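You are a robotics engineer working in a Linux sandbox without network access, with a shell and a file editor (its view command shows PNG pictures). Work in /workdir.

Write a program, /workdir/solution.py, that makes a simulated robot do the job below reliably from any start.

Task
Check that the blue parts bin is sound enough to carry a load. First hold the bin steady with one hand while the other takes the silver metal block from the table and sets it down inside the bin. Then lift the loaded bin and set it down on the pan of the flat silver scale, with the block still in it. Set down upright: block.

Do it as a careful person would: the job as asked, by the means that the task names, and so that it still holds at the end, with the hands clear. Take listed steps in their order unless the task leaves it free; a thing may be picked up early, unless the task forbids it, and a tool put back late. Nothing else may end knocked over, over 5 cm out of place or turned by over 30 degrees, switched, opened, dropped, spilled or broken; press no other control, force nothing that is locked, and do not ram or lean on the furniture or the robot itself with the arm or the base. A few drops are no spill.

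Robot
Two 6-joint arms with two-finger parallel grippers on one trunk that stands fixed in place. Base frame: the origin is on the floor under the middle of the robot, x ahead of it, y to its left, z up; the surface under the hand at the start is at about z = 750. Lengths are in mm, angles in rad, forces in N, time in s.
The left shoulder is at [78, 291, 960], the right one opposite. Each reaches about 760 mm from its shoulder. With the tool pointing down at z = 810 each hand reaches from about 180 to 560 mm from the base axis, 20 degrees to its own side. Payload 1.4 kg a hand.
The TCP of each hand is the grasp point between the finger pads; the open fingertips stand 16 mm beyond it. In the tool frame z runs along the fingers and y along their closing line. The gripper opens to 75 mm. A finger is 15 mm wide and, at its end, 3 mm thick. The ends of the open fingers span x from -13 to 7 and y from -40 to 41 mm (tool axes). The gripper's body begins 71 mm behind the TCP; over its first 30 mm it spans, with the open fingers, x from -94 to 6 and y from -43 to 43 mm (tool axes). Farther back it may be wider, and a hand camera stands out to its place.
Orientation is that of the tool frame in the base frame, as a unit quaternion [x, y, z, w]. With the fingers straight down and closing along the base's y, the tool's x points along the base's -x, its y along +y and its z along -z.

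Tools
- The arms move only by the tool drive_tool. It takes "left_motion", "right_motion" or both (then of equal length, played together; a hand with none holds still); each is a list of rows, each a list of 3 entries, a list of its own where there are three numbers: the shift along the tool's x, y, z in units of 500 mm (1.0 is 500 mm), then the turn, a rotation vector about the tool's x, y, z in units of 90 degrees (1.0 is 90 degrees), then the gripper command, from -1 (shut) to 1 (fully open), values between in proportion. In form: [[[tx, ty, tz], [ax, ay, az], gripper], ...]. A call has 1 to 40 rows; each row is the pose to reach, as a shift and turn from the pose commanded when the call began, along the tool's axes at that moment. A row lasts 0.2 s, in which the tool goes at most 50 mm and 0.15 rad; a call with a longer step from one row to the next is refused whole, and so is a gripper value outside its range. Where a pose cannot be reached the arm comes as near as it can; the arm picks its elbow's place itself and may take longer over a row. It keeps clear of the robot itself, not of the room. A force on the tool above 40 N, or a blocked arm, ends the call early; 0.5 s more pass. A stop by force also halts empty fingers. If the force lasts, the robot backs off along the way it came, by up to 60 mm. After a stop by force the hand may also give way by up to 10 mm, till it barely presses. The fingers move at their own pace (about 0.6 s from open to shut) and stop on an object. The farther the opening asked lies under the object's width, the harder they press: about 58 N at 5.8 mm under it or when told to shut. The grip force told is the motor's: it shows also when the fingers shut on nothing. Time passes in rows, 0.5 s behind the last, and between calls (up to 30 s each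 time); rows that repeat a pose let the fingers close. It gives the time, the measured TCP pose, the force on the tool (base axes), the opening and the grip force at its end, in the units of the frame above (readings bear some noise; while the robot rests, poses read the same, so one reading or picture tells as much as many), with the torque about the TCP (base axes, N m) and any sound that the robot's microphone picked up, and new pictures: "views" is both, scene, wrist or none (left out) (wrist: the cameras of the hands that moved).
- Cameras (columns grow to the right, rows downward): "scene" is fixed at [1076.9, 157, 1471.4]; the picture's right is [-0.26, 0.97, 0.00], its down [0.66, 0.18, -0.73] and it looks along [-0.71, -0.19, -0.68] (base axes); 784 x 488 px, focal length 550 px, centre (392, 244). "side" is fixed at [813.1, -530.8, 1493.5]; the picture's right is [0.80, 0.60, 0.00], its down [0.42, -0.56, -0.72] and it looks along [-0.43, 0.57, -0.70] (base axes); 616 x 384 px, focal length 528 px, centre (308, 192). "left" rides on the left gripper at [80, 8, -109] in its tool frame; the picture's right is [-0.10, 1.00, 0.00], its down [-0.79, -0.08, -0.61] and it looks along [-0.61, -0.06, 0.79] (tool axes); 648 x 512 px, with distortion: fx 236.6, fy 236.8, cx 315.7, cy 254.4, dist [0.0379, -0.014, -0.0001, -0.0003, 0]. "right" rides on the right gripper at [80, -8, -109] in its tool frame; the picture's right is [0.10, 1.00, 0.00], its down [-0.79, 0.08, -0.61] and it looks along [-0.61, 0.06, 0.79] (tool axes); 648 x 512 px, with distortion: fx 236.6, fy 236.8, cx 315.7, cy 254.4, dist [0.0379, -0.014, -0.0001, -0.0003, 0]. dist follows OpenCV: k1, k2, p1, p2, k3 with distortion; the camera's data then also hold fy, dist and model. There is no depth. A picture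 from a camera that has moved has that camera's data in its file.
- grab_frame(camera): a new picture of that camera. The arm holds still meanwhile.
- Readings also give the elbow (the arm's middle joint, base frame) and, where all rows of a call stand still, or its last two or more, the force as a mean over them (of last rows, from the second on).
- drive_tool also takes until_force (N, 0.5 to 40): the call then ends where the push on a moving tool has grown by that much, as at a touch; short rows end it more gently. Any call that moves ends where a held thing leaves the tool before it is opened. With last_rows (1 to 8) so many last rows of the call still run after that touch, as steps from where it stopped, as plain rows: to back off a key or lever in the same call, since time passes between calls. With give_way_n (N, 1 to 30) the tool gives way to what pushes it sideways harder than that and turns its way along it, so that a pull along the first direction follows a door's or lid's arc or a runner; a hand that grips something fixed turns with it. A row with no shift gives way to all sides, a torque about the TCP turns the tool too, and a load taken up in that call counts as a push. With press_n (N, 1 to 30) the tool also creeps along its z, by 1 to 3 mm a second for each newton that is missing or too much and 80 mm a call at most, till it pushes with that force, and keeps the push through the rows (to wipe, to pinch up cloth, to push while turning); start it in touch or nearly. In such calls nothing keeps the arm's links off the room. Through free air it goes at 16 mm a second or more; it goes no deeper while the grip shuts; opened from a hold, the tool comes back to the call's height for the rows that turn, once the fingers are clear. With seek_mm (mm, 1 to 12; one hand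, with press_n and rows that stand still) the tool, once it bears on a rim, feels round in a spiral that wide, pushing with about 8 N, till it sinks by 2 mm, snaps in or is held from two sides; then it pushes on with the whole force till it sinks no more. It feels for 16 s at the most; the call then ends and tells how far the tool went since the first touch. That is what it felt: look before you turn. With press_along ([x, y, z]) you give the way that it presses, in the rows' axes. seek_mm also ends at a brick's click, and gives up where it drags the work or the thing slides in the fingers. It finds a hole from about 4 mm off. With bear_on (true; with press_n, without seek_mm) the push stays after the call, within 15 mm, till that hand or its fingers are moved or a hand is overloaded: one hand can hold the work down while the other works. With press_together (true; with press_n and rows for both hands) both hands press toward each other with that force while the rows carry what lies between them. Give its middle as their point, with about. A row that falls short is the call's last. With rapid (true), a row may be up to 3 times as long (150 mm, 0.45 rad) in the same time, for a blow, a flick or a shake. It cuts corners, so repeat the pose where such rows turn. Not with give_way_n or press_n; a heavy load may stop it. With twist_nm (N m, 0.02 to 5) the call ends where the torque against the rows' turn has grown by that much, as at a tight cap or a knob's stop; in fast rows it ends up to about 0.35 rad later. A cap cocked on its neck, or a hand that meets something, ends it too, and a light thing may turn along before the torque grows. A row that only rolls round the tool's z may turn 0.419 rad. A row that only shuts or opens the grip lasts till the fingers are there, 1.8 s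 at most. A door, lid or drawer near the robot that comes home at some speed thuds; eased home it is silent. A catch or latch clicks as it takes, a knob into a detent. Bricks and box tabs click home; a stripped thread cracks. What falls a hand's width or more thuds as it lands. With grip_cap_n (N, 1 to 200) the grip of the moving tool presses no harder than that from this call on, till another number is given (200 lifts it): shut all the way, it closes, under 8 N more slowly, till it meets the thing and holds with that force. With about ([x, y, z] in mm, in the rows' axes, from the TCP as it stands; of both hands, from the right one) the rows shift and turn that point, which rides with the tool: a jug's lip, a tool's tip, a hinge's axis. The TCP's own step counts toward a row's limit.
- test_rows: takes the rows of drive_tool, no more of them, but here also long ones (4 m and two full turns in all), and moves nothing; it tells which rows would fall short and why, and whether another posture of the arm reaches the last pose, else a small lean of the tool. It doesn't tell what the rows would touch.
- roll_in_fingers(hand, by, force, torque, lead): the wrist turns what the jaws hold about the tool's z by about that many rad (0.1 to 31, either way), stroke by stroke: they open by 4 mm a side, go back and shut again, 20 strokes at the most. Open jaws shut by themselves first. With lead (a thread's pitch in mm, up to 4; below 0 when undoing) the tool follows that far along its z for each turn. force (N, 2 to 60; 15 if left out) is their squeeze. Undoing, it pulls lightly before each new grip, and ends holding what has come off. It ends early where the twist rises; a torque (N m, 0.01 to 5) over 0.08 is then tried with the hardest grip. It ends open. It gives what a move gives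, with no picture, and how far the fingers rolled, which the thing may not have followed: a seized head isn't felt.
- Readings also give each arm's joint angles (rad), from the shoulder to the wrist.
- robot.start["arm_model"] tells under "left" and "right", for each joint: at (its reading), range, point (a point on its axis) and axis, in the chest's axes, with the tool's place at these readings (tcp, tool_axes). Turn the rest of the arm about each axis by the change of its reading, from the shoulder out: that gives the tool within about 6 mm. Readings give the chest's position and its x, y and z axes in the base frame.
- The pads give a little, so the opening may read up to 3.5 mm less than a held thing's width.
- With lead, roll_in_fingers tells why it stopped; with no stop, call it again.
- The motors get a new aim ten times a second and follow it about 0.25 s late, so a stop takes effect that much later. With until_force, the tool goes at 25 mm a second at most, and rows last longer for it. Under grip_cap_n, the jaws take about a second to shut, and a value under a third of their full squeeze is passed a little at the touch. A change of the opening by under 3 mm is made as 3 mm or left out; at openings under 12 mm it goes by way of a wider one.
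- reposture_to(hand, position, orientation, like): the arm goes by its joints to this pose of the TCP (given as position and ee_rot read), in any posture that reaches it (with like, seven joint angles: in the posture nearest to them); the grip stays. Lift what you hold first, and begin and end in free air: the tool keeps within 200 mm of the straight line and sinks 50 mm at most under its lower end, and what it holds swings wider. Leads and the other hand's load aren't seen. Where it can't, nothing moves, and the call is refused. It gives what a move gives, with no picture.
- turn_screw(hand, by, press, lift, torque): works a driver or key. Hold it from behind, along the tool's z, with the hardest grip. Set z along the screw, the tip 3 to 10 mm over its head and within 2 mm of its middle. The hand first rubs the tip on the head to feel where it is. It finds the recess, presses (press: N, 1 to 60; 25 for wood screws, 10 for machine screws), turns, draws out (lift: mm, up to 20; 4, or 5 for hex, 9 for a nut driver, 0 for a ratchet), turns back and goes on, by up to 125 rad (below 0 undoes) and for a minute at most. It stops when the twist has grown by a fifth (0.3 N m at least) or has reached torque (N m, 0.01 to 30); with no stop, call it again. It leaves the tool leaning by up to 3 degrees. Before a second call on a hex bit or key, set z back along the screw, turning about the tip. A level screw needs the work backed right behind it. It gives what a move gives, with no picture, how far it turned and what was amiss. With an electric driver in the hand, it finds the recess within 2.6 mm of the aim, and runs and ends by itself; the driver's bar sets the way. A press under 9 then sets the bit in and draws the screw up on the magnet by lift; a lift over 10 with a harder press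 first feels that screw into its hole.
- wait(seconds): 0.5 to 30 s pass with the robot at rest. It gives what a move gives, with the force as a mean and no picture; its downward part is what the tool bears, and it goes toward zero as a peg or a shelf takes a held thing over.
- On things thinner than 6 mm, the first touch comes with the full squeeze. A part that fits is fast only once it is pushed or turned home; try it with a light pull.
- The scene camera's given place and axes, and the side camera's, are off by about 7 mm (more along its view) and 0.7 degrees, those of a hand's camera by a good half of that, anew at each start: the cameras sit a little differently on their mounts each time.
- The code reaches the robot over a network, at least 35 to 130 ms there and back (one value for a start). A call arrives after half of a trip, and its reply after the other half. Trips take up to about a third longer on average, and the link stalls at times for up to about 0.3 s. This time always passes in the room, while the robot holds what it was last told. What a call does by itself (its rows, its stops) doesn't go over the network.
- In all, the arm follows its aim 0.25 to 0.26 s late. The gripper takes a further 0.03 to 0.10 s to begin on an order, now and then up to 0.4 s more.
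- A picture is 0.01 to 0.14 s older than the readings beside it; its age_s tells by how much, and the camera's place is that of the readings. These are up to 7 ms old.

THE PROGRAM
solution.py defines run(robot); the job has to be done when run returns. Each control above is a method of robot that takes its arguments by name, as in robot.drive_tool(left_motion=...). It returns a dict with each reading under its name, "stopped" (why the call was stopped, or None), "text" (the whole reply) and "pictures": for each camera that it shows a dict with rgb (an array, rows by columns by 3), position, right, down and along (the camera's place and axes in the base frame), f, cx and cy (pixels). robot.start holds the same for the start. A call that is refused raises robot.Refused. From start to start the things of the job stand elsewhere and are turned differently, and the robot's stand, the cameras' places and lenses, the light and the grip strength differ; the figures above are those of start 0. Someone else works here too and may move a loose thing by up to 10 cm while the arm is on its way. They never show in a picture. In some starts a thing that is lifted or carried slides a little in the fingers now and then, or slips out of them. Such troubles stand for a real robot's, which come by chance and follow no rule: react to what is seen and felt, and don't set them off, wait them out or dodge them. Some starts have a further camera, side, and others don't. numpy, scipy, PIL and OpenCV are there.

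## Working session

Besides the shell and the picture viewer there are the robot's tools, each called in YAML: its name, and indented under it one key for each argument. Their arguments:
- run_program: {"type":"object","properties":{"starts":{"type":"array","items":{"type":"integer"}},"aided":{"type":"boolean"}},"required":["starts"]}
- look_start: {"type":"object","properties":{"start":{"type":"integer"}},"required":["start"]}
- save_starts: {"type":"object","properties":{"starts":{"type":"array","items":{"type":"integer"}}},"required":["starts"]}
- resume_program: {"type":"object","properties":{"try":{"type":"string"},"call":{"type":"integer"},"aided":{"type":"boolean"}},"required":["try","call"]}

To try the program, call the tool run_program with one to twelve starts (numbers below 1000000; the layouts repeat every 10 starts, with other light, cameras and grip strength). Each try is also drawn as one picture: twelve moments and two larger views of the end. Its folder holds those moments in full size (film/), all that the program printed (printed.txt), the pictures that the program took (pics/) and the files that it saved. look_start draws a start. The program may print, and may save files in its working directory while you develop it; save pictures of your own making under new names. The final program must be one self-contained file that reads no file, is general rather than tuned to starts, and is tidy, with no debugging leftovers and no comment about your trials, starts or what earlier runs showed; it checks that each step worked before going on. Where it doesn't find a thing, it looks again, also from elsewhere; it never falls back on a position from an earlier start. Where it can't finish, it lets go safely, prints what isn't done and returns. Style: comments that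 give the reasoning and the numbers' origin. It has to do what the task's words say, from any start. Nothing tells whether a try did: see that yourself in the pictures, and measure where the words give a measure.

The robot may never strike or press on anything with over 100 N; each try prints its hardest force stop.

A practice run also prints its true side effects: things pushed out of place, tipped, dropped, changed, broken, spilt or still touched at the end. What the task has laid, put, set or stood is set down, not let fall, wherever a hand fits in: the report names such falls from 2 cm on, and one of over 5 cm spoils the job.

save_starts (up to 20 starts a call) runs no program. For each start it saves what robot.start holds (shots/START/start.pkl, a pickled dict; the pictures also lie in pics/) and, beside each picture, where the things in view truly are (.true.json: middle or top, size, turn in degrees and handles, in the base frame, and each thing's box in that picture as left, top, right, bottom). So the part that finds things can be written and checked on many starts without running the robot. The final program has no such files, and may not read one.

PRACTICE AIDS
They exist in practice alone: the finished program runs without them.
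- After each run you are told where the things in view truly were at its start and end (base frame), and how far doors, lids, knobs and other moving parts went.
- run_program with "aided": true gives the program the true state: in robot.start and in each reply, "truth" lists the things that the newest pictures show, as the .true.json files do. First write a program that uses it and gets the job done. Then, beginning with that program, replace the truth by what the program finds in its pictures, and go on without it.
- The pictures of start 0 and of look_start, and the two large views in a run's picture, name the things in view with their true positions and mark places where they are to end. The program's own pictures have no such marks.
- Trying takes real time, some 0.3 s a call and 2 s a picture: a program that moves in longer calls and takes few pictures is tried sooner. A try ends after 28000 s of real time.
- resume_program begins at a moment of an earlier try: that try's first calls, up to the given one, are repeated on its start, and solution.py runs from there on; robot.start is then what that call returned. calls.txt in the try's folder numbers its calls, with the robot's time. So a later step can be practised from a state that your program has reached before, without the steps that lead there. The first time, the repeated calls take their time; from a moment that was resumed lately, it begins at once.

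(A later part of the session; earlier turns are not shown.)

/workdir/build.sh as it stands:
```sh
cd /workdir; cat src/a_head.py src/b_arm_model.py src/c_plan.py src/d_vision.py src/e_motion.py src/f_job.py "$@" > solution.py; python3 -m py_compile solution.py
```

View /workdir/v/o.png

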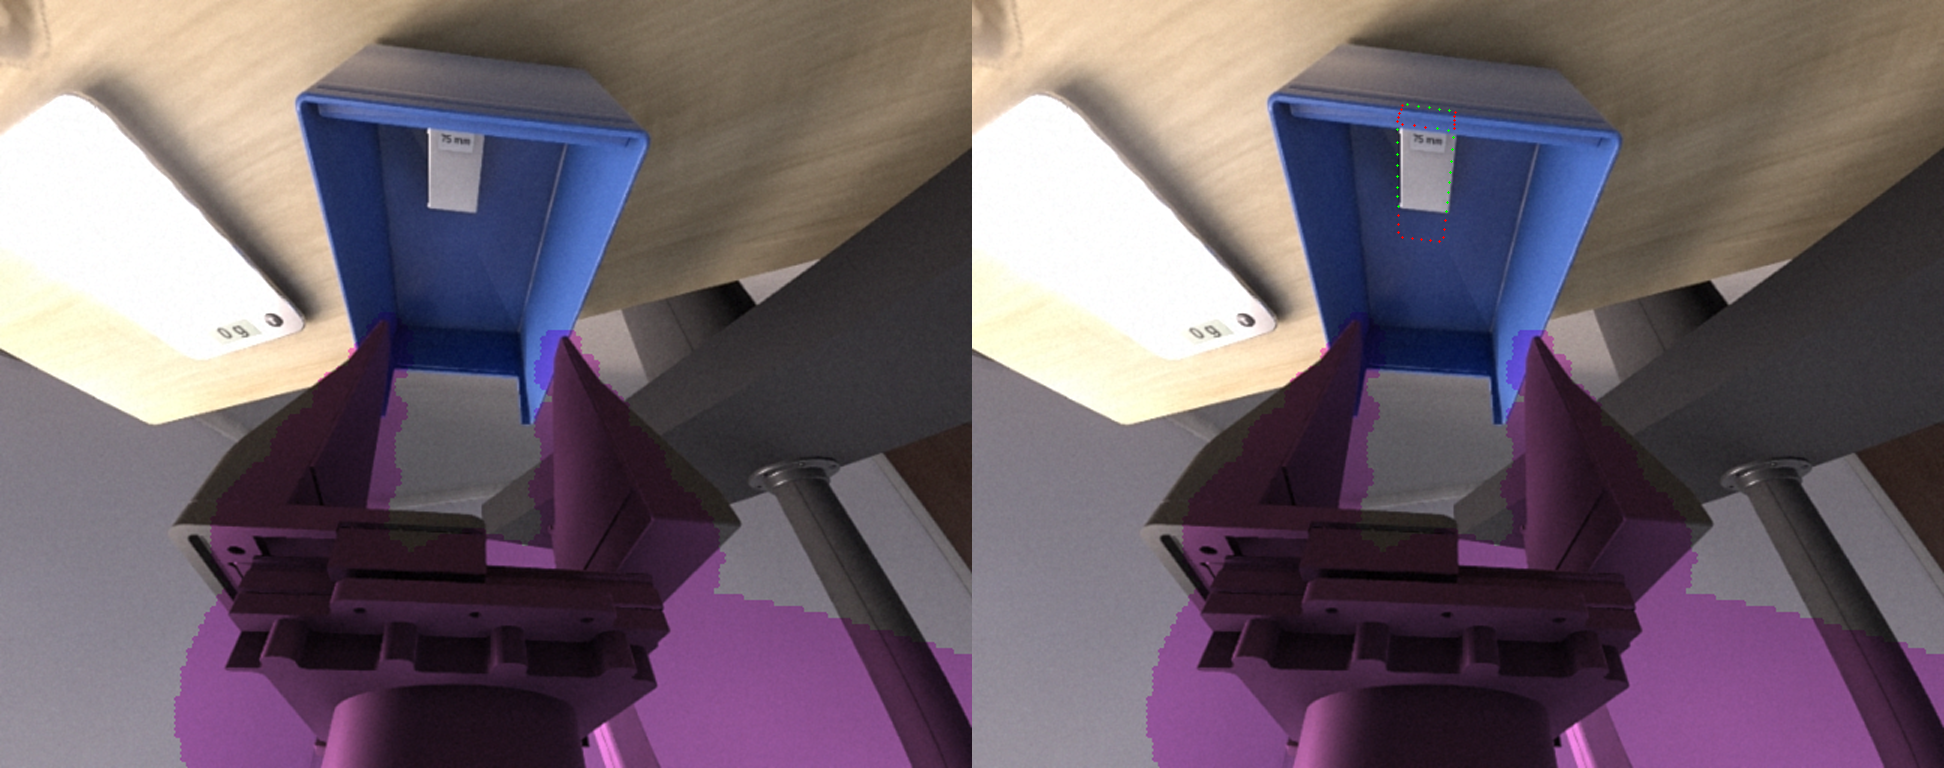

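```bash
cd /workdir && sh build.sh && wc -l solution.py && awk 'length>120' solution.py | wc -l && sed -n 1,480p solution.py
```

```text
1846 solution.py
0
"""Load test of the blue parts bin.

One hand grips a side wall of the bin and holds it while the other stands the
metal block inside. The holding hand then carries the bin to the scale.

Units are mm and rad, in the robot's base frame. A pose is a pair (place, axes):
a point and a rotation matrix whose columns are the thing's own x, y and z.
The frames of bin and scale have their origin under their middle, the block's
is in its middle; the bin's low front and the scale's display lie towards -y.
"""
import itertools
import re
from collections import namedtuple
from copy import copy
from types import SimpleNamespace

import cv2
import numpy as np
from scipy.ndimage import map_coordinates, maximum_filter
from scipy.spatial.distance import cdist
from scipy.spatial.transform import Rotation

DEG = np.pi / 180
UP = np.array([0.0, 0.0, 1.0])
OTHER = {"left": "right", "right": "left"}
TABLE_Z, FULL_OPENING = 750.0, 75.0  # from the robot's description

# Sizes of the things, measured in pictures.
BIN_TOP = np.array([74.5, 117.0])   # half width and length, outside, at the rim
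BIN_FOOT = np.array([71.0, 112.5])  # the same at the foot: the walls taper
BIN_HEIGHT, BIN_FRONT_HEIGHT = 125.0, 68.0
BIN_WALL, BIN_FLOOR = 3.0, 4.0      # thicknesses
BIN_POST = 11.0                     # strip of full height on each side of the low front
BIN_LEDGE = 10.0                    # stacking ledge inside the back wall
BIN_LABEL = np.array([[-59, -114, 21], [59, -114, 21], [59, -114, 61], [-59, -114, 61.0]])  # with 5 mm to spare
BLOCK = np.array([18.0, 18.0, 37.5])  # half sizes
LABEL_RISE = 7.5                      # the label on one of its faces is this far above the middle
LABEL, LABEL_TEXT = np.array([11.0, 6.0]), np.array([9.0, 2.0])  # half sizes
SCALE = np.array([85.0, 110.0])       # half sizes
SCALE_HEIGHT, SCALE_CORNER = 18.0, 20.0
PAN = np.array([0.0, 17.5, SCALE_HEIGHT])  # middle of the plate beyond the display
TARE, TARE_RADIUS = np.array([55.0, -86.0, SCALE_HEIGHT]), 9.0


class Trouble(Exception):
    """A step did not work; the job looks again and goes on from what it sees."""


# ---------------------------------------------------------------- geometry

def turn(vector):
    """Rotation matrix (or matrices) of rotation vector(s)."""
    vector = np.asarray(vector, float)
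    return Rotation.from_rotvec(vector.reshape(-1, 3)).as_matrix().reshape(vector.shape + (3,))


def turn_vector(axes):
    return Rotation.from_matrix(axes).as_rotvec()


def yawed(angle):
    return turn(np.multiply.outer(angle, UP))


def standing(x, y, yaw, z=TABLE_Z):
    return np.array([x, y, z], float), yawed(yaw)


def yaw_of(pose):
    return np.arctan2(pose[1][1, 0], pose[1][0, 0])


def lean_of(pose):
    """Angle between the thing's z and the vertical."""
    return np.arccos(np.clip(pose[1][2, 2], -1, 1))


def is_upright(pose):
    return lean_of(pose) < np.pi / 4


def is_lying(pose):
    return abs(lean_of(pose) - np.pi / 2) < np.pi / 4


def to_world(pose, points):
    return points @ pose[1].T + pose[0]


def to_local(pose, points):
    return (points - pose[0]) @ pose[1]


def compose(outer, inner):
    return to_world(outer, inner[0]), outer[1] @ inner[1]


def inverse(pose):
    return -pose[0] @ pose[1], pose[1].T


def shifted(pose, by):
    return pose[0] + by, pose[1]


def at_height(pose, z):
    return np.r_[pose[0][:2], z], pose[1]


def gap(a, b):
    """Distance and angle between two poses."""
    return np.linalg.norm(a[0] - b[0]), np.linalg.norm(turn_vector(a[1].T @ b[1]))


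def differ(a, b, distance, angle):
    """Whether two poses are more than this distance or this angle apart."""
    return np.any(np.greater(gap(a, b), (distance, angle)))


def between(a, b, shares):
    """Poses (as arrays) at these shares of the straight way from a to b."""
    shares = np.asarray(shares, float)[:, None]
    return a[0] + shares * (b[0] - a[0]), a[1] @ turn(shares * turn_vector(a[1].T @ b[1]))


def tool_axes(heading, tilt):
    """Fingers down with the camera looking along heading, then tipped forward by tilt."""
    return yawed(heading) @ turn(np.multiply.outer(tilt, [0.0, -1.0, 0.0])) @ np.diag([-1.0, 1.0, -1.0])


def box_distance(points, middle, half):
    """Signed distance from an axis-parallel box."""
    q = np.abs(points - middle) - half
    outside = np.maximum(q, 0)
    return np.sqrt(np.einsum("...i,...i", outside, outside)) + np.minimum(q.max(-1), 0)


def ground_distance(pose, points, half):
    """Signed distance, as seen from above, from the rectangle with these half sizes that a thing stands on."""
    return box_distance(to_local(pose, points)[..., :2], 0, half)


def combinations(*choices):
    """One array per argument, together holding every combination."""
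    return [grid.ravel() for grid in np.meshgrid(*choices, indexing="ij")]


# ---------------------------------------------------------------- reach and clearance

# Link sizes and joint ranges as robot.start["arm_model"] tells them. The arm is a
# swivel, three parallel hinges (shoulder, elbow, wrist), a wrist yaw and a roll.
SWIVEL = {"left": np.array([60.0, 300.0, 960.0]), "right": np.array([60.0, -300.0, 960.0])}
SHOULDER_OUT, UPPER_ARM, FOREARM, WRIST_LINK = 20.0, 264.0, 252.3, 74.1
YAW_POINT = np.array([-44.0, 0.0, -166.0])  # where yaw and roll axes cross, tool frame
ELBOW_ZERO, ELBOW_MAX, WRIST_MAX, ROLL_MAX = 0.24, 3.05, 1.53, 2.05
# The plate that carries both arms, and the mast on it (middle, half sizes), from pictures.
TRUNK_BOXES = [([30, 0, 860], [105, 420, 35]), ([0, 0, 1200], [35, 35, 350])]


def posture(hand, places, axes):
    """Inverse kinematics for arrays of tool poses.

    Gives the slack to the nearest limit (in mm; a joint's slack counts 2 mm a
    degree; below zero is out of reach) and balls (centres, radii) along the arm.
    """
    crossing = places + axes @ YAW_POINT
    out = (crossing - SWIVEL[hand]) * [1, 1, 0]
    out /= np.linalg.norm(out, axis=1, keepdims=True)
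    along = axes[:, :, 2]
    pitch = np.arctan2((along * out).sum(1), along[:, 2]) % (2 * np.pi)  # from straight up
    wrist_yaw = np.arcsin(np.clip((along * np.cross(UP, out)).sum(1), -1, 1))

    def direction(angle):
        return np.sin(angle)[:, None] * out + np.cos(angle)[:, None] * UP

    shoulder = SWIVEL[hand] + SHOULDER_OUT * out
    wrist = crossing - WRIST_LINK * direction(pitch)
    ahead, above = ((wrist - shoulder) * out).sum(1), (wrist - shoulder)[:, 2]
    span = np.hypot(ahead, above)
    bend = np.arccos(np.clip((span**2 - UPPER_ARM**2 - FOREARM**2) / (2 * UPPER_ARM * FOREARM), -1, 1))
    raised = np.arctan2(ahead, above) - np.arctan2(FOREARM * np.sin(bend), UPPER_ARM + FOREARM * np.cos(bend))
    elbow = shoulder + UPPER_ARM * direction(raised)
    front, facing = direction(pitch - np.pi / 2), -axes[:, :, 0]
    roll = np.arctan2((np.cross(front, facing) * along).sum(1), (front * facing).sum(1))
    joints = np.min([ELBOW_MAX - ELBOW_ZERO - bend, WRIST_MAX - np.abs(pitch - raised - bend - ELBOW_ZERO),
                     WRIST_MAX - np.abs(wrist_yaw), ROLL_MAX - np.abs(roll)], axis=0)
    slack = np.minimum(UPPER_ARM + FOREARM - span, 2 * joints / DEG)

    links = [shoulder + share * (elbow - shoulder) for share in np.linspace(0, 1, 6)]
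    links += [elbow + share * (wrist - elbow) for share in np.linspace(0, 1, 7)[1:]]
    links += [crossing, crossing + 35 * front, crossing + 65 * front]  # the yaw motor stands out in front
    return slack, (np.stack(links, axis=1), np.full(len(links), 40.0))


def hand_balls(opening):
    """Balls (centres in the tool frame, radii) that fill fingers, body and camera."""
    balls = []
    # A finger is a wedge: 3 mm thick and 15 wide at the tip, 22 thick and 100 wide at its root.
    for z, front, count in ((14, -7, 2), (-2, -21, 2), (-22, -38, 3), (-42, -58, 3), (-61, -86, 5)):
        radius = np.interp(z, [-70, 16], [11, 1.5])
        for x in np.linspace(front, 7 - radius, count):
            balls += [(x, side * (opening / 2 + radius), z, radius) for side in (-1, 1)]
    balls += [(x, y, -85, 16) for x in np.linspace(-80, -8, 4) for y in (-29, 0, 29)]
    balls += [(-44, 0, z, 32) for z in (-115, -140)] + [(-82, 0, -108, 16)]
    balls += [(x, 0, -121, 12) for x in (0, 20, 40, 60)] + [(89, 0, -120, 22)]
    balls = np.array(balls, float)
    return balls[:, :3], balls[:, 3]


def arm_balls(hand, places, axes, opening):
    """The balls of hand and arm in the base frame, for arrays of tool poses."""
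    links, link_radii = posture(hand, places, axes)[1]
    centres, radii = hand_balls(opening)
    centres = places[:, None] + centres @ axes.transpose(0, 2, 1)
    return np.concatenate([centres, links], axis=1), np.r_[radii, link_radii]


def balls_at(hand, tool, opening):
    centres, radii = arm_balls(hand, tool[0][None], tool[1][None], opening)
    return centres[0], radii


def bin_distance(pose, points):
    """Distance of points from the bin's walls."""
    q = to_local(pose, points)
    q[..., 0] = np.abs(q[..., 0])  # the two sides are alike
    (w, l), h = BIN_TOP - BIN_WALL, BIN_HEIGHT / 2
    boxes = [([w, 0, h], [BIN_WALL, l + BIN_WALL, h]),
             ([0, l - BIN_LEDGE / 2, h], [w, BIN_LEDGE / 2 + BIN_WALL, h]),
             ([0, -l, BIN_FRONT_HEIGHT / 2], [w, BIN_WALL, BIN_FRONT_HEIGHT / 2]),
             ([w - BIN_POST / 2, -l, h], [BIN_POST / 2, BIN_WALL, h])]
    return np.min([box_distance(q, *box) for box in boxes], axis=0)


class Room:
    """What a hand has to keep clear of: table, trunk and, where given, bin, block and the other arm."""

    AMPLE = 30.0  # more clearance than this is not worked out

    def __init__(self, bin_pose=None, block=None, other_arm=None, is_bare=None):
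        self.bin_pose, self.is_bare = bin_pose, is_bare
        # Each obstacle is a box around it (middle, half sizes) and its distance function.
        self.obstacles = [(*box, lambda q, box=box: box_distance(q, *box)) for box in TRUNK_BOXES]
        if bin_pose is not None:
            half = np.r_[BIN_TOP, BIN_HEIGHT / 2]
            self.obstacles.append((to_world(bin_pose, half * UP), np.abs(bin_pose[1]) @ half,
                                   lambda q: bin_distance(bin_pose, q)))
        if block is not None:
            self.obstacles.append((block[0], np.abs(block[1]) @ BLOCK,
                                   lambda q: box_distance(to_local(block, q), 0, BLOCK)))
        if other_arm is not None:
            centres, radii = other_arm
            radii = radii + 15  # both arms are off by some mm, and the robot keeps a margin of its own
            low, high = (centres - radii[:, None]).min(0), (centres + radii[:, None]).max(0)
            self.obstacles.append(((low + high) / 2, (high - low) / 2, lambda q: (cdist(q, centres) - radii).min(1)))

    def check(self, hand, places, axes, opening):
        """Slack to the arm's limits and clearance, for arrays of tool poses."""
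        centres, radii = arm_balls(hand, places, axes, opening)
        gaps = centres[..., 2] - TABLE_Z + 8  # fingertips may work close to the table
        for middle, half, distance in self.obstacles:
            near = (np.abs(centres - middle) - half).max(-1) < radii + self.AMPLE
            gaps[near] = np.minimum(gaps[near], distance(centres[near]))
        return posture(hand, places, axes)[0], np.minimum((gaps - radii).min(1), self.AMPLE)

    def check_lift(self, hand, places, axes, opening, rise):
        """The worst slack and clearance on a vertical way of this length above each pose."""
        slack = np.minimum(posture(hand, places, axes)[0], posture(hand, places + rise * UP, axes)[0])
        clearance = np.full(len(slack), self.AMPLE)
        for share in (0, 0.25, 0.5, 1):
            alive = (slack > 0) & (clearance > 0)
            if alive.any():
                found = self.check(hand, places[alive] + share * rise * UP, axes[alive], opening)[1]
                clearance[alive] = np.minimum(clearance[alive], found)
        return slack, clearance

    def clutter_cost(self, hand, places, axes, opening):
        """Grows with the parts of a leaning hand that come within 70 mm of table not seen to be bare."""
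        if self.is_bare is None:
            return 0
        centres, radii = arm_balls(hand, places, axes, opening)
        risky = centres[..., 2] - radii < TABLE_Z + 70
        risky[risky] = ~self.is_bare(centres[risky] * [1, 1, 0] + TABLE_Z * UP)
        return 1.5 * np.sqrt(risky @ radii / 20)

    def check_way(self, hand, poses, opening):
        """The worst slack and clearance on straight lines through these poses."""
        legs = [between(a, b, np.linspace(0, 1, 9)[1:]) for a, b in zip(poses, poses[1:])]
        slack, clearance = self.check(hand, *map(np.concatenate, zip(*legs)), opening)
        return slack.min(), clearance.min()


def shortfall(value, enough, least):
    """Cost of a margin: none from enough on, 1 at the least allowed, infinite below it."""
    cost = np.clip((enough - value) / (enough - least), 0, 1) ** 2
    return np.where(value >= least, cost, np.inf)


# ---------------------------------------------------------------- planning

WALL_OPENING = 44.0   # fingers this far apart go over the wall: 20 mm spare a side
WALL_DEPTH = 24.0     # TCP under the rim; deeper, the leaning hand's body would meet the rim
WALL_RISE = 65.0      # from here above the grip the fingertips are 30 mm clear of the rim
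CARRY_HEIGHT = 52.0   # bin's foot over the table: 31 mm over the tare button
BLOCK_OPENING = 66.0  # 15 mm spare a side
LOOSE_OPENING = 52.0  # to let go of the block between the bin's walls
BLOCK_DEPTH = 14.0    # TCP under the block's top: the whole pads bear, the body stays over the rim
OVER_RIM = 24.0       # the carried block's foot passes this high over the rim
BLOCK_RISE = BIN_HEIGHT + OVER_RIM
LOW_RISE = 35.0       # enough for a block that stays away from the bin
REGRIP_COST = 8.0     # of a hold that will not do for carrying as well
DETOUR_COST = 30.0    # of setting the block down elsewhere first
CAMERA = np.array([80.0, 0.0, -109.0])  # on the hand, tool frame
BEST_SIGHT = 0.25     # off the tool's z: the picture begins at -0.16 rad, the fingertips come in at 0.57
# A free hand waits here, out of the other's way, with its camera on bin and scale.
PARK = {hand: (np.array([330.0, side * 310.0, 1010.0]), tool_axes(-side * 0.7, 0.7))
        for hand, side in (("left", 1), ("right", -1))}


def by_cost(cost, poses, most=None):
    """(cost, pose) of those among arrays of poses that are possible, best first."""
    return [(cost[k], (poses[0][k], poses[1][k])) for k in np.argsort(cost)[:most] if np.isfinite(cost[k])]


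def loader_for(scale):
    """The hand that is meant to load the block: the one on the scale's side will hold and carry."""
    return "right" if scale[0][1] > 0 else "left"


def tare_clearance(scale, places, axes):
    """Gap between the tare button and the foot of the bin, for arrays of bin poses."""
    button = ((to_world(scale, TARE) - places)[:, None] @ axes)[:, 0, :2]
    return box_distance(button, 0, BIN_FOOT) - TARE_RADIUS


def plan_goal(hand, grip, bin_pose, scale):
    """Cost and pose of the best place on the pan for a bin held at grip (tool pose in the bin's frame).

    The bin is longer than the pan, and would cover the tare button in most headings;
    so it is turned, and shifted off the pan's middle as little as the button and the reach allow.
    """
    shifts = np.arange(-42.0, 43.0, 6.0)
    dx, dy, swing = combinations(shifts, shifts, np.arange(-120, 121, 7.5) * DEG)
    places = to_world(scale, PAN + np.c_[dx, dy, 0 * dx])
    axes = yawed(yaw_of(bin_pose) + swing)
    cost = (np.hypot(dx, dy) / 25) ** 2 + 3 * shortfall(tare_clearance(scale, places, axes), 32, 17) + 0.2 * swing**2
    keep = np.isfinite(cost)
    places, axes, cost = places[keep], axes[keep], cost[keep]
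    tool = places + axes @ grip[0], axes @ grip[1]
    # The loaded arm sags, so its command has to reach higher than the tool gets.
    slack = np.minimum(posture(hand, *tool)[0], posture(hand, tool[0] + 45 * UP, tool[1])[0])
    cost = cost + 3 * shortfall(slack, 35, 8)
    best = cost.argmin()
    return cost[best], (places[best], axes[best])


def plan_leg(hand, grip, here, goal, scale, is_bare):
    """The bin's pose after the next 75 mm or so of its way to goal.

    The way may bend once, to keep the bin from over its neighbours and from over
    the tare button: it would press that if it were to slip.
    """
    # Here a pose is x, y and the turn from here; 100 mm count as much as 1 rad.
    end = np.r_[(goal[0] - here[0])[:2], 100 * turn_vector(goal[1] @ here[1].T)[2]]
    offsets = np.transpose(combinations(*[np.arange(-100.0, 101.0, 25.0)] * 3))
    bends, shares = end / 2 + offsets, np.linspace(0, 1, 7)[1:, None, None]
    way = np.concatenate([shares * bends, bends + shares * (end - bends)]).reshape(-1, 3)
    places, axes = here[0] + way * [1, 1, 0], yawed(way[:, 2] / 100) @ here[1]
    rim = np.array([bin_point(*np.roll([side, along], k), 0)
                    for k in (0, 1) for side in (-1.1, 1.1) for along in np.linspace(-1, 1, 5)])
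    clutter = 1 - is_bare((places[:, None] + rim @ axes.transpose(0, 2, 1)) * [1, 1, 0] + TABLE_Z * UP).mean(1)
    button = np.clip(1 - tare_clearance(scale, places, axes) / 17, 0, 1)
    slack = posture(hand, places + axes @ grip[0] + 30 * UP, axes @ grip[1])[0]  # the command is above the sagging tool
    risk = (6 * button + 10 * clutter + np.clip(5 - slack / 4, 0, None) ** 2).reshape(2, len(shares), -1).mean(1)
    lengths = np.linalg.norm([bends, end - bends], axis=2)
    bend_cost = np.where(offsets.any(1), np.where(lengths[0] > 25, 20, np.inf), 0)  # a bend has to be worth it
    best = ((lengths * (1 + risk)).sum(0) + bend_cost).argmin()
    leg = bends[best] if offsets[best].any() else end
    leg = leg / np.ceil(np.linalg.norm(leg) / 80)
    return here[0] + leg * [1, 1, 0], yawed(leg[2] / 100) @ here[1]


def plan_grips(hand, bin_pose, block):
    """Grips on the bin's side walls, as (cost, tool pose in the bin's frame), best first.

    The hand leans in the plane of the wall: the scale is beyond the reach of one that points down.
    """
    side, way, back, tilt = combinations([-1, 1], [-1, 1], [-30.0, 0.0, 18.0, 30.0, 42.0, 60.0],
                                         np.array([0, 20, 35, 45, 52, 58, 64]) * DEG)
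    wall = np.interp(BIN_HEIGHT - WALL_DEPTH, [0, BIN_HEIGHT], [BIN_FOOT[0], BIN_TOP[0]]) - BIN_WALL / 2
    places = np.c_[side * wall, -way * back, np.full(len(side), BIN_HEIGHT - WALL_DEPTH)]
    axes = tool_axes(way * np.pi / 2, tilt)
    room = Room(bin_pose, block, balls_at(OTHER[hand], PARK[OTHER[hand]], FULL_OPENING))
    slack, clearance = room.check_lift(hand, to_world(bin_pose, places), bin_pose[1] @ axes, WALL_OPENING, WALL_RISE)
    # The inner finger must not shut on the post or the ledge at the wall's end; its back is 7 mm from the TCP.
    end = BIN_TOP[1] - BIN_WALL - BIN_LEDGE * (way < 0) - back - WALL_DEPTH * np.tan(tilt) - 7 / np.cos(tilt)
    # Away from the middle the load twists the wall between the pads.
    cost = 2 * shortfall(slack, 35, 8) + 2 * shortfall(clearance, 12, 3) + 2 * shortfall(end, 32, 16) + (back / 45) ** 2
    return by_cost(cost + 0.5 * tilt**2, (places, axes))


def plan_carries(bin_pose, block, scale):
    """Grips of both hands, as (cost, hand, grip, cost of carrying to the pan by it)."""
    return [(cost, hand, grip, plan_goal(hand, grip, bin_pose, scale)[0])
            for hand in OTHER for cost, grip in plan_grips(hand, bin_pose, block)]


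def plan_carry(bin_pose, block, scale):
    """The hand and the grip that carry the bin to the pan best; None and None if there are none."""
    options = [(cost + carry, hand, grip) for cost, hand, grip, carry in plan_carries(bin_pose, block, scale)
               if np.isfinite(carry)]
    return min(options, key=lambda option: option[0], default=[None] * 3)[1:]


def plan_picks(hand, block, room):
    """Grips on the block, as (cost, tool pose in the block's frame), best first.

    One that lies or stands on its head is taken by a hand that leans so far that it can give it a quarter turn.
    """
    slants = np.array([45, 52, 58, 65, 78, 90, 102, 115, 122, 128, 135])
    tilts = np.array([-15, 0, 15, 25, 35, 45]) if is_upright(block) else np.r_[slants, -slants]
    quarter, tilt = combinations(np.arange(4), tilts * DEG)
    axes = tool_axes(quarter * np.pi / 2, tilt)
    # The TCP is off the middle towards the hand; across by 4 mm, to keep the fingertips off the ground.
    places = -np.sign(axes[:, :, 2].round(6)) * ([0, 0, BLOCK[2] - BLOCK_DEPTH] if is_upright(block) else [4, 4, 12])
    rise = BLOCK_RISE if is_upright(block) else LOW_RISE + 2 * BLOCK[0]
    tool = to_world(block, places), block[1] @ axes
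    slack, clearance = room.check_lift(hand, *tool, BLOCK_OPENING, rise)
    cost = 2 * shortfall(slack, 35, 8) + 4 * shortfall(clearance, 25, 4) + room.clutter_cost(hand, *tool, BLOCK_OPENING)
    return by_cost(cost + np.arccos(np.clip(-tool[1][:, 2, 2], -1, 1)) ** 2, (places, axes))


def spot_costs(hand, hold, places, axes, room):
    """What it costs to set the block down at arrays of poses; hold is the tool's pose in the block's frame."""
    tool = places + axes @ hold[0], axes @ hold[1]
    slack, clearance = room.check_lift(hand, *tool, LOOSE_OPENING, BLOCK_RISE)
    # Stretched out with the block, the arm's command lies up to 25 mm farther out than the tool.
    return 4 * shortfall(slack, 50, 8) + 4 * shortfall(clearance, 25, 7) + room.clutter_cost(hand, *tool, LOOSE_OPENING)


def plan_spots(hand, hold, bin_pose, grip, room):
    """Upright block poses in the bin, as (cost, pose), best first."""
    x, y, yaw = combinations(np.arange(-24.0, 25.0, 12.0), np.arange(-66.0, 67.0, 22.0), np.arange(0, 360, 15) * DEG)
    places, axes = to_world(bin_pose, np.c_[x, y, np.full(len(x), BIN_FLOOR + BLOCK[2])]), bin_pose[1] @ yawed(yaw)
    # In line with the carrying hand and near to it, the block twists that grip least.
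    twist = ((y - grip[0][1]) / 90) ** 2 + ((x - grip[0][0]) / 200) ** 2
    walls = shortfall(bin_distance(bin_pose, places) - np.hypot(*BLOCK[:2]), 28, 12)
    return by_cost(spot_costs(hand, hold, places, axes, room) + 2 * walls + twist, (places, axes), 12)


def block_way(block, spot, bin_pose):
    """The block's poses on its way: straight up, across, and over the spot. It rises over the rim only near the bin."""
    track = between(block, spot, np.linspace(0, 1, 12))[0]
    rise = BLOCK_RISE if ground_distance(bin_pose, track, BIN_TOP).min() < 65 else LOW_RISE
    return [at_height(pose, TABLE_Z + rise + BLOCK[2]) for pose in (block, spot)]


def plan_transfer(hand, block, bin_pose, room, spots_for):
    """Cost, hold and spot of the best way for this hand to take the block to one of spots_for(hold)."""
    best = np.inf, None, None
    for pick_cost, hold in plan_picks(hand, block, room):
        if pick_cost >= best[0]:
            break
        for spot_cost, spot in spots_for(hold):
            if pick_cost + spot_cost >= best[0]:
                break
            way = [compose(pose, hold) for pose in block_way(block, spot, bin_pose)]
            if min(room.check_way(hand, way, 2 * BLOCK[0])) > 5:
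                best = pick_cost + spot_cost, hold, spot
    return best


def plan_loading(hand, block, bin_pose, grip, room):
    """Cost, hold and spot for standing the block in the bin that the other hand holds at grip."""
    if not is_upright(block):
        return np.inf, None, None
    return plan_transfer(hand, block, bin_pose, room, lambda hold: plan_spots(hand, hold, bin_pose, grip, room))


def plan_hold(bin_pose, block, scale):
```

```bash
cd /workdir && sed -n 480,900p solution.py
```

```text
def plan_hold(bin_pose, block, scale):
    """Cost, hand and grip for holding the bin so that the other hand can load the block, or at least get at it."""
    options = sorted(((cost + min(carry, REGRIP_COST), hand, grip) for cost, hand, grip, carry
                      in plan_carries(bin_pose, block, scale)), key=lambda option: option[0])
    able = {hand: bool(plan_picks(OTHER[hand], block, Room(bin_pose))) for hand in OTHER}
    best = np.inf, None, None
    for cost, hand, grip in options:
        if cost + 1.5 >= best[0]:  # loading seldom costs less, so the rest cannot win
            break
        room = Room(bin_pose, other_arm=balls_at(hand, compose(bin_pose, grip), BIN_WALL))
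        picks = able[hand] and plan_picks(OTHER[hand], block, room)
        if picks:
            cost += min(plan_loading(OTHER[hand], block, bin_pose, grip, room)[0], DETOUR_COST + picks[0][0])
            if cost < best[0]:
                best = cost, hand, grip
    return best


def plan_clearing(hand, loader, block, bin_pose, room):
    """Cost, hold and spot for taking the block to a place that is handy for the loader and has bare table around it.

    It is stood up there if one grip can do that. Else it is laid across the loader's arm,
    its top outwards, so that the wide range of the wrist's yaw can stand it up next.
    """
    places = np.transpose(combinations(np.arange(150, 620, 30), np.arange(-480, 481, 30), [TABLE_Z]))
    around = np.transpose(combinations(*[np.arange(-60, 61, 10)] * 2, [0]))
    places = places[room.is_bare(places[:, None] + around[np.linalg.norm(around, axis=1) <= 60]).mean(1) > 0.97]
    out = (places - SWIVEL[loader])[:, :2]
    handy = np.linalg.norm(out, axis=1) - 290  # from the middle of the reach of a hand that points down
    place_cost = (np.linalg.norm(places - block[0], axis=1) / 200) ** 2 + (handy / 60) ** 2
    for roomy in ground_distance(bin_pose, places, BIN_TOP), box_distance(places, *TRUNK_BOXES[0]) - 30:
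        place_cost += 3 * shortfall(roomy, 150, 70)
    index, yaw = combinations(np.argsort(place_cost)[:30], np.arange(0, 360, 20) * DEG)
    outwards = np.sign(SWIVEL[loader][1]) * np.sin(yaw - np.arctan2(out[index, 1], out[index, 0]))
    second_grip = 25 - 10 * outwards

    def spots_for(hold):
        ways = [(0, BLOCK[2], np.eye(3))]
        if not is_upright(block):
            up = -np.sign(hold[1][:, 2].round(6)) * [1, 1, 0]  # lying, the face towards the hand is up
            ways.append((second_grip, BLOCK[0], np.array([UP, np.cross(up, UP), up])))
        spots = []
        for extra, height, axes in ways:
            poses = places[index] + height * UP, yawed(yaw) @ axes
            spots += by_cost(extra + place_cost[index] + spot_costs(hand, hold, *poses, room), poses, 12)
        return sorted(spots, key=lambda spot: spot[0])

    return plan_transfer(hand, block, bin_pose, room, spots_for)


def plan_shift(grips, bin_pose, block, scale, is_bare):
    """A hand and grip out of grips (cost, hand, grip), and the pose on bare table that it is to carry the bin to.

    That is clearly farther from the block or nearer to the loader, unless the bin has to come off the scale.
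    All three are None if there is no such place.
    """
    level = standing(*bin_pose[0][:2], yaw_of(bin_pose))
    shifts = np.transpose(combinations(*[np.arange(-255.0, 256.0, 15.0)] * 2, [0]))
    foot = np.transpose(combinations(*(np.linspace(-half, half, 15) for half in BIN_FOOT + 15), [0]))
    foot = to_world(level, foot) + shifts[:, None]
    free = (is_bare(foot).mean(1) > 0.97) & (ground_distance(scale, foot, SCALE).min(1) > 10)
    roomy = [ground_distance(level, block[0] - share * shifts, BIN_TOP) for share in np.linspace(0, 1, 9)]
    if roomy[0][0] < -BLOCK[0] / 2:  # the block rides along
        roomy = np.full_like(roomy, np.inf)
    free &= np.min(roomy, axis=0) >= np.minimum(roomy[0], 70)  # the bin must not pass over it
    # Beyond these distances from their shoulders the hands get in each other's way. Room round the block goes first.
    loader = loader_for(scale)
    far = sum(np.maximum(np.linalg.norm((level[0] + shifts - SWIVEL[hand])[:, :2], axis=1) - limit, 0) ** 2
              for hand, limit in ((OTHER[loader], 550), (loader, 490))) / np.where(roomy[0] < 80, 100, 50) ** 2
    cost = np.linalg.norm(shifts, axis=1) / 150 - np.minimum(roomy[-1], 180) / 40 + far
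    free &= differ(bin_pose, level, 1, DEG) | (cost < cost[len(cost) // 2] - 0.3)
    best = np.inf, None, None, None
    for grip_cost, hand, grip in grips:
        place, axes = compose(level, grip)
        slack = [posture(hand, place + shifts + rise * UP, np.tile(axes, (len(shifts), 1, 1)))[0]
                 for rise in (0, CARRY_HEIGHT + 45)]
        total = np.where(free, grip_cost + cost + shortfall(np.min(slack, axis=0), 35, 8), np.inf)
        if total.min() < best[0]:
            best = total.min(), hand, grip, shifted(level, shifts[total.argmin()])
    return best[1:]


def plan_view(hand, target, side, room):
    """Tool poses, as (cost, pose), whose camera sees target as nearly from the direction side as can be."""
    heading, tilt, aside, distance = combinations(np.arange(-150, 151, 30) * DEG, np.arange(-0.6, 1.0, 0.3),
                                                  [-0.6, 0.0, 0.6], [190.0, 250.0, 330.0])
    axes = tool_axes(heading, tilt)
    sight = np.einsum("nij,nj->ni", axes, np.c_[np.full(len(aside), -np.tan(BEST_SIGHT)), aside, np.ones(len(aside))])
    sight /= np.linalg.norm(sight, axis=1, keepdims=True)
    places = target - distance[:, None] * sight - axes @ CAMERA
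    slack, clearance = room.check(hand, places, axes, FULL_OPENING)
    cost = 6 * (1 + sight @ side) + (distance / 400) ** 2 + shortfall(slack, 35, 10) + shortfall(clearance, 30, 20)
    cost += shortfall(places[:, 2] - TABLE_Z, 150, 120)  # over whatever else lies about
    if room.bin_pose is not None:
        cost[np.isfinite(bin_hits(room.bin_pose, target, -sight))] = np.inf
    return by_cost(cost, (places, axes), 10)


def plan_look(hand, tool, target, rise, next_rise, room, opening):
    """A tool pose this much higher, with a free way down to next_rise, whose camera has target clear of the fingers."""
    behind = tool[1][:, 0] * [1, 1, 0] / np.linalg.norm(tool[1][:2, 0])
    options = []
    for back, upright in itertools.product(rise * np.array([-0.3, 0, 0.3, 0.6, 0.9]), (-0.5, -0.25, 0, 0.25, 0.5)):
        pose = tool[0] + rise * UP + back * behind, tool[1] @ turn([0, upright, 0])
        x, _, z = to_local(pose, target) - CAMERA
        slack, clearance = room.check_way(hand, [shifted(tool, next_rise * UP), pose], opening)
        cost = ((np.arctan2(-x, z) - BEST_SIGHT) / 0.3) ** 2 + max(0, 25 - slack) / 5 + max(0, 20 - clearance) / 3
        options.append((cost + (220 * upright / rise) ** 2 + (back / rise) ** 2 / 4, pose))
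    return min(options, key=lambda option: option[0])[1]


def plan_route(hand, start, goal, room, opening):
    """Tool poses by which an empty hand gets to goal: directly, else higher up, else by way of its parking pose."""
    high = [at_height(pose, max(pose[0][2], PARK[hand][0][2])) for pose in (start, goal)]
    routes = [via + [goal] for via in ([], high[:1], high[1:], high, [PARK[hand]], [high[0], PARK[hand], high[1]])]
    margins = [min(*room.check_way(hand, [start] + route, opening), 20) - len(route) for route in routes]
    return routes[int(np.argmax(margins))] if max(margins) > -5 else None


# ---------------------------------------------------------------- seeing

def sample(image, pixels):
    """Bilinear values of a one-channel image at an array of (column, row)."""
    return map_coordinates(image, [pixels[..., 1], pixels[..., 0]], order=1, mode="nearest")


def corrected(pose, error, pivot):
    """The pose after a small correction: a shift, and a turn about pivot (six numbers)."""
    axes = turn(error[3:])
    return pivot + axes @ (pose[0] - pivot) + error[:3], axes @ pose[1]


def spread(shift, angle):
    return np.r_[[shift] * 3, [angle] * 3]


class View:
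    """A picture, the camera that took it, and how far that camera is off its given pose."""

    def __init__(self, camera, picture, error, leeway, pivot=None):
        self.camera = camera
        self.given = np.array(picture["position"]), np.array([picture[k] for k in ("right", "down", "along")]).T
        self.error, self.expected, self.leeway = np.array(error), np.array(error), leeway
        self.pivot = self.given[0] if pivot is None else pivot
        self.focal = np.array([picture["f"], picture.get("fy", picture["f"])])
        self.centre = np.array([picture["cx"], picture["cy"]])
        self.distortion = np.array(picture.get("dist", np.zeros(5)), float)
        rgb = cv2.GaussianBlur(np.asarray(picture["rgb"], np.float32), (0, 0), 0.8)
        self.size = np.array(rgb.shape[1::-1])
        self.light = np.log(rgb.mean(2) + 15)
        # One number parts the three materials in light and in shade: the wooden table
        # is at 0.12 to 0.3, bare metal near 0 and the bin at -0.3 to -0.6.
        self.warmth = (rgb[..., 0] - rgb[..., 2]) / (rgb[..., 0] + rgb[..., 2] + 20)
        self.blue = np.clip((-self.warmth - 0.12) / 0.2, 0, 1)
        # The same against the light of the neighbourhood: here a blurred edge stays in its place.
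        self.chill = (rgb[..., 2] - rgb[..., 0]) / cv2.GaussianBlur(rgb[..., 0] + rgb[..., 2] + 20, (0, 0), 5)
        self.open = np.ones(self.light.shape, bool)  # where nothing known stands in the way
        # Cameras differ in colour cast and exposure, so metal is told from the table as this one sees it.
        x, y = combinations(np.arange(250, 700, 10), np.arange(-400, 200, 10))
        pixels = self.project(np.c_[x, y, np.full(len(x), TABLE_Z)])
        table = pixels[self.look_up(self.warmth, pixels) > 0.04]
        wood_warmth = np.median(np.r_[self.look_up(self.warmth, table), 0.1])
        wood_light = np.median(np.r_[self.look_up(self.light, table), 4.0])
        self.grey = np.clip(2.5 - 3.3 * self.warmth / wood_warmth, 0, 1) * np.clip((self.warmth + 0.24) / 0.08, 0, 1)
        # A metal top mirrors the ceiling: it has at least 0.6 of the table's light, dark plastic under 0.5.
        self.metal = self.grey * np.clip((self.light - wood_light + 0.7) / 0.2, 0, 1)
        self.wood = self.warmth > 0.7 * wood_warmth
        self.other = np.maximum(1 - self.grey, rgb[..., 0] > 248)  # over-exposed, wood is as white as metal

    @property
    def pose(self):
        return corrected(self.given, self.error, self.pivot)

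    def project(self, points, pose=None):
        q = to_local(pose or self.pose, points)
        flat = q[..., :2] / np.maximum(q[..., 2:], 1e-3)  # what is behind lands far outside
        r2 = np.minimum(flat[..., :1] ** 2 + flat[..., 1:] ** 2, 3.5)  # the picture's corners are at 3.1
        return flat * (1 + r2 * (self.distortion[0] + r2 * self.distortion[1])) * self.focal + self.centre

    def rays(self, pixels):
        """Unit vectors along the lines of sight of these pixels."""
        flat = cv2.undistortPoints(((pixels - self.centre) / self.focal).reshape(-1, 1, 2), np.eye(3), self.distortion)
        rays = np.c_[flat[:, 0], np.ones(len(flat))] @ self.pose[1].T
        return rays / np.linalg.norm(rays, axis=1, keepdims=True)

    def mask(self, test):
        """Where a test of the lines of sight holds, tried at every fourth pixel."""
        pixels = np.stack(np.meshgrid(*[np.arange(1.5, n, 4) for n in self.size]), axis=-1)
        return cv2.resize(test(self.rays(pixels)).reshape(pixels.shape[:2]).astype(np.uint8), tuple(self.size)) > 0

    def covered(self, centres, radii):
        """Where the picture has these balls."""
        centres = centres - self.pose[0]
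        tangent2 = (centres**2).sum(1) - radii**2
        centres, tangents = centres[tangent2 > 0], np.sqrt(tangent2[tangent2 > 0])
        return self.mask(lambda rays: (rays @ centres.T > tangents).any(1))

    def hide(self, centres, radii):
        self.open = self.open & ~self.covered(centres, radii)

    def expect_block(self, place):
        """Around this place dark grey counts as metal too: the block may mirror a hand that is about to take it."""
        self.metal = np.where(self.covered(place[None], np.linalg.norm(BLOCK) + np.array([15])), self.grey, self.metal)

    def behind(self, bin_pose, z):
        """A copy that also leaves out where the bin, if given, hides things at height z."""
        view, eye = copy(self), self.pose[0]
        if bin_pose is not None:
            hidden = self.mask(lambda rays: bin_hits(bin_pose, eye, rays) * -rays[:, 2] < eye[2] - z)
            surely_bin = (self.blue > 0.5).astype(np.uint8)  # the camera's error must not hide anything else
            if to_local(bin_pose, eye)[1] < -BIN_TOP[1]:     # but the white label would pass for metal
                corners = np.clip(self.project(to_world(bin_pose, BIN_LABEL)), -1e4, 1e4)
                cv2.fillConvexPoly(surely_bin, corners.astype(np.int32), 1)
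            view.open = self.open & (cv2.dilate(hidden * surely_bin, np.ones((5, 5), np.uint8)) == 0)
        return view

    def magnification(self, point):
        return self.focal[0] / np.linalg.norm(point - self.pose[0])

    def doubt(self, point):
        """By how many mm the camera may misplace this point."""
        return np.hypot(self.leeway[0], self.leeway[3] * np.linalg.norm(point - self.pose[0]))

    def align(self, seen, pose):
        """Correct the camera so that what it has seen at one pose is at the other."""
        place, axes = compose(compose(pose, inverse(seen)), self.pose)
        axes = axes @ self.given[1].T
        self.error = np.r_[place - self.pivot - axes @ (self.given[0] - self.pivot), turn_vector(axes)]

    def look_up(self, image, pixels):
        """Nearest values of an image; zero outside the picture and behind the robot."""
        column, row = (np.clip(pixels[..., k] + 1.5, 0, self.size[k] + 1).astype(int) for k in (0, 1))
        return np.pad(image * self.open, 1)[row, column]

    def shows(self, pixels):
        return self.look_up(self.open, pixels)

    def grain(self, shape, blur):
        """Per pixel, a complex number whose angle is twice that of the edge there; its size is 1 at a clear edge."""
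        total, energy = 0, 0
        for image in [self.blue] if shape is BIN_SHAPE else [self.light, 3 * self.chill]:
            image = cv2.GaussianBlur(image, (0, 0), blur)
            slope = (cv2.Sobel(image, -1, 1, 0) + 1j * cv2.Sobel(image, -1, 0, 1)) * blur / 8
            total, energy = total - slope**2, energy + np.abs(slope) ** 2
        return total / (energy + 0.04**2)


CROSS = np.array([(0, 0), (1, 0), (-1, 0), (0, 1), (0, -1)])
BIN_CORE = np.c_[40 * CROSS, np.full(len(CROSS), 30)]


class Shape:
    """Points along a thing's edges, each with the edge's direction and the normals of the two faces there."""

    def __init__(self, edges, step, half=None, foot=0.0):
        """half gives the half sizes of a flat metal top and its height; foot is the height of the table."""
        rows = []
        for start, end, *normals in edges:
            way = np.subtract(end, start)
            length = np.linalg.norm(way)
            count = max(round(length / step), 1)
            rows += [(start + way * (k + 0.5) / count, way / length, *normals) for k in range(count)]
        self.points, self.directions, *self.normals = np.array(rows, float).transpose(1, 0, 2)
        self.weights, self.core = np.ones(len(rows)), BIN_CORE
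        if half is not None:
            self.core = np.c_[0.7 * half[:2].min() * CROSS, np.full(len(CROSS), half[2])]
            # Upright metal faces mirror the table and fade into it; a top mirrors the ceiling.
            self.weights += 2 * (self.points[:, 2] > half[2] - 1e-3)
            signs = np.array([(x, y) for x in (-1, 0, 1) for y in (-1, 0, 1) if x or y])
            self.top = np.c_[0.65 * signs * half[:2], np.full(8, half[2])]
            self.around = np.c_[signs * (half[:2] + 25), np.full(8, foot)]


def box_edges(corner):
    """The twelve edges of a box; corner gives the corner that belongs to three signs."""
    edges = []
    for axis, first, second in itertools.product(range(3), (-1, 1), (-1, 1)):
        along, a, b = np.roll(np.eye(3), -axis, axis=0)
        a, b = first * a, second * b
        edges.append((corner(a + b - along), corner(a + b + along), a, b))
    return edges


def bin_point(x, y, z, inset=0.0):
    """The point of the bin's outside at height z; x and y run from -1 to 1."""
    half = BIN_FOOT + (BIN_TOP - BIN_FOOT) * z / BIN_HEIGHT
    return np.array([x * (half[0] - inset), y * half[1], z])


def bin_model():
    """The bin's edges, and its walls as quadrilaterals."""
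    top, low = BIN_HEIGHT, BIN_FRONT_HEIGHT
    edges = [edge for edge in box_edges(lambda s: bin_point(s[0], s[1], top * (s[2] > 0)))
             if not (edge[2][1] < 0 and edge[3][2] > 0)]  # no rim over the front
    edges.append((bin_point(-1, -1, low, BIN_POST), bin_point(1, -1, low, BIN_POST), (0, -1, 0), UP))
    walls = [[bin_point(x, y, 0) for x, y in ((-1, -1), (1, -1), (1, 1), (-1, 1))]]
    for y, high in ((-1, low), (1, top)):
        walls.append([bin_point(x, y, z) for x, z in ((-1, 0), (1, 0), (1, high), (-1, high))])
    for x in (-1, 1):
        post = [bin_point(x, -1, z, inset) for z, inset in ((low, BIN_POST), (top, BIN_POST), (top, 0), (low, 0))]
        walls += [post, [bin_point(x, y, z) for y, z in ((-1, 0), (1, 0), (1, top), (-1, top))]]
        edges.append((post[0], post[1], (0, -1, 0), UP))
    shape = Shape(edges, 12)
    # In a search the white label on the front would pass for the table under its foot.
    shape.weights[(shape.points[:, 1] < 1 - BIN_FOOT[1]) & (shape.points[:, 2] < 1)] = 0
    return shape, np.array(walls)


def scale_model():
    """The straight parts of the edge of the scale's plate."""
    edges = []
    for normal, along in ((np.roll([s, 0], k), np.roll([0, 1], k)) for s in (-1, 1) for k in (0, 1)):
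        start, end = (np.r_[normal * SCALE + s * along * (SCALE - SCALE_CORNER), SCALE_HEIGHT] for s in (-1, 1))
        edges.append((start, end, UP, UP))
    return Shape(edges, 12, np.r_[SCALE, SCALE_HEIGHT])


def block_model(half):
    return Shape(box_edges(lambda signs: signs * half), 7, half, -half[2])


BIN_SHAPE, BIN_WALLS = bin_model()
SCALE_SHAPE = scale_model()
BLOCK_SHAPE, LYING_SHAPE = block_model(BLOCK), block_model(BLOCK[[0, 2, 1]])


def bin_hits(bin_pose, eye, rays):
    """For each ray from eye, after how many of its lengths it meets the bin (inf if it does not)."""
    eye, rays = to_local(bin_pose, eye), rays @ bin_pose[1]
    corners = BIN_WALLS - eye
    normals = np.cross(corners[:, 1] - corners[:, 0], corners[:, 2] - corners[:, 1])
    sides = np.einsum("wck,nk->nwc", np.cross(corners, np.roll(corners, -1, axis=1)), rays)
    depth = (normals * corners[:, 0]).sum(1) / (rays @ normals.T + 1e-9)
    inside = (sides > 0).all(2) | (sides < 0).all(2)
    return np.where(inside & (depth > 0), depth, np.inf).min(1)


def colour_scores(view, shape, places, axes):
    """For arrays of poses, how surely the thing's top is metal and the table around it is not."""
    top, around = (view.project(places[:, None] + points @ axes.transpose(0, 2, 1))
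                   for points in (shape.top, shape.around))
    metal, other = (view.look_up(image, pixels).sum(1) / np.maximum(view.shows(pixels).sum(1), 3)
                    for image, pixels in ((view.metal, top), (view.other, around)))
    return np.clip(2.5 * metal - 1.25, 0, 1) * np.clip(4 * other - 0.6, 0, 1)


def edge_scores(view, shape, places, axes, blur):
    """For arrays of poses, how much of the thing's visible edges the picture shows (1 at best)."""
    grain, scores = view.grain(shape, blur), [np.zeros(0)]
    for first in range(0, len(places), 1000):  # in batches, to bound the memory
        place, back = places[first:first + 1000, None], axes[first:first + 1000].transpose(0, 2, 1)
        points = place + shape.points @ back
        eye = ((view.pose[0] - place) @ back.transpose(0, 2, 1))[:, 0]
        a, b = (eye @ normals.T > (shape.points * normals).sum(1) for normals in shape.normals)
        pixels = view.project(points)
        way = (view.project(points + shape.directions @ back) - pixels).view(complex)[..., 0] + 1e-9
        # Within the bin all is blue, so only its outline counts.
        length = np.minimum(np.abs(way), 5) * shape.weights * (a ^ b if shape is BIN_SHAPE else a | b)
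        match = (view.look_up(grain, pixels) * way.conj() / way).real
        # A hidden edge is neither for nor against a pose; it counts half as a missing one.
        scores.append((match * length).sum(1) / ((1 + view.shows(pixels)) / 2 * length + 1e-6).sum(1))
    return np.concatenate(scores)


def find_edges(view, shape, pose, reach):
    """Look across the thing's visible edges, up to reach pixels each way, for the edge in the picture.

    Gives the points looked from (thing's frame), the direction across, the pixel found and its weight.
    """
    eye, points = view.pose[0], to_world(pose, shape.points)
    if shape is BIN_SHAPE:
        # On the outline, a ray passing 2 mm aside meets the bin on one side only.
        aside = np.cross(points - eye, shape.directions @ pose[1].T)
        aside *= 2 / np.linalg.norm(aside, axis=1, keepdims=True)
        a, b = (np.isfinite(bin_hits(pose, eye, points + s * aside - eye)) for s in (1, -1))
        used, sign = a ^ b, np.where(a, 1, -1)
    else:
        sight = to_local(pose, eye) - shape.points
        used, sign = np.any([(sight * normals).sum(1) > 0 for normals in shape.normals], axis=0), 1
    pixels = view.project(points)
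    way = view.project(points + shape.directions @ pose[1].T) - pixels
    across = (sign * np.array([-way[:, 1], way[:, 0]]) / (np.linalg.norm(way, axis=1) + 1e-9)).T
    used &= view.shows(pixels - 3 * across) & view.shows(pixels + 3 * across)
    pixels, across = pixels[used], across[used]

    offsets = np.arange(-reach - 1.0, reach + 1.1, 0.5)
    line = pixels[:, None] + offsets[:, None] * across[:, None]
    profiles = sample(view.light, line), sample(view.chill, line)
    light, chill = (profile[:, 4:] - profile[:, :-4] for profile in profiles)
    strength = np.hypot(light, 3 * chill)
    if shape is BIN_SHAPE:  # a step towards blue; seen at a slant, a wall mirrors the table and looks grey
        before, after = (sample(view.warmth, line[:, 2:-2] + s * across[:, None]) for s in (-3, 3))
        strength = 3 * np.maximum(chill, 0) * ((before > -0.2) & (after < 0.03) & (before - after > 0.1))
    strength *= view.shows(line[:, 2:-2])
    peaks = np.pad((strength[:, 1:-1] >= strength[:, :-2]) & (strength[:, 1:-1] > strength[:, 2:]), ((0, 0), (1, 1)))
    clear = peaks * strength**2 / (strength**2 + 0.1**2)
    best = (clear * np.exp(-(offsets[2:-2] / reach) ** 2)).argmax(1)
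    rows = np.arange(len(best))
    return shape.points[used], across, line[rows, best + 2], clear[rows, best]


def fit(things, views, reaches=(10, 7, 5, 3, 2, 2)):
    """Move things and cameras, each within its leeway, till the edges lie on those in the pictures.

    things are (shape, pose, leeway). Gives their poses and the share of each one's edges
    found in each view; the views keep their new errors. Edges are sought within reaches (mm).
    """
    prior = np.array([np.zeros(6)] * len(things) + [view.expected for view in views])
    leeway = np.array([thing[2] for thing in things] + [view.leeway for view in views])
    state = np.array([np.zeros(6)] * len(things) + [view.error for view in views])
    shares = np.zeros((len(things), len(views)))
    for span in reaches:
        normal, gradient = np.eye(state.size), ((prior - state) / leeway).ravel()
        for (t, (shape, start, _)), (v, view) in itertools.product(enumerate(things), enumerate(views, len(things))):
            reach = round(np.clip(span * view.magnification(start[0]), 3, 30))
            local, across, found, weight = find_edges(view, shape, corrected(start, state[t], start[0]), reach)

            def misses(change):
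                points = to_world(corrected(start, state[t] + change[:6], start[0]), local)
                camera = corrected(view.given, state[v] + change[6:], view.pivot)
                return ((found - view.project(points, camera)) * across).sum(1)
```

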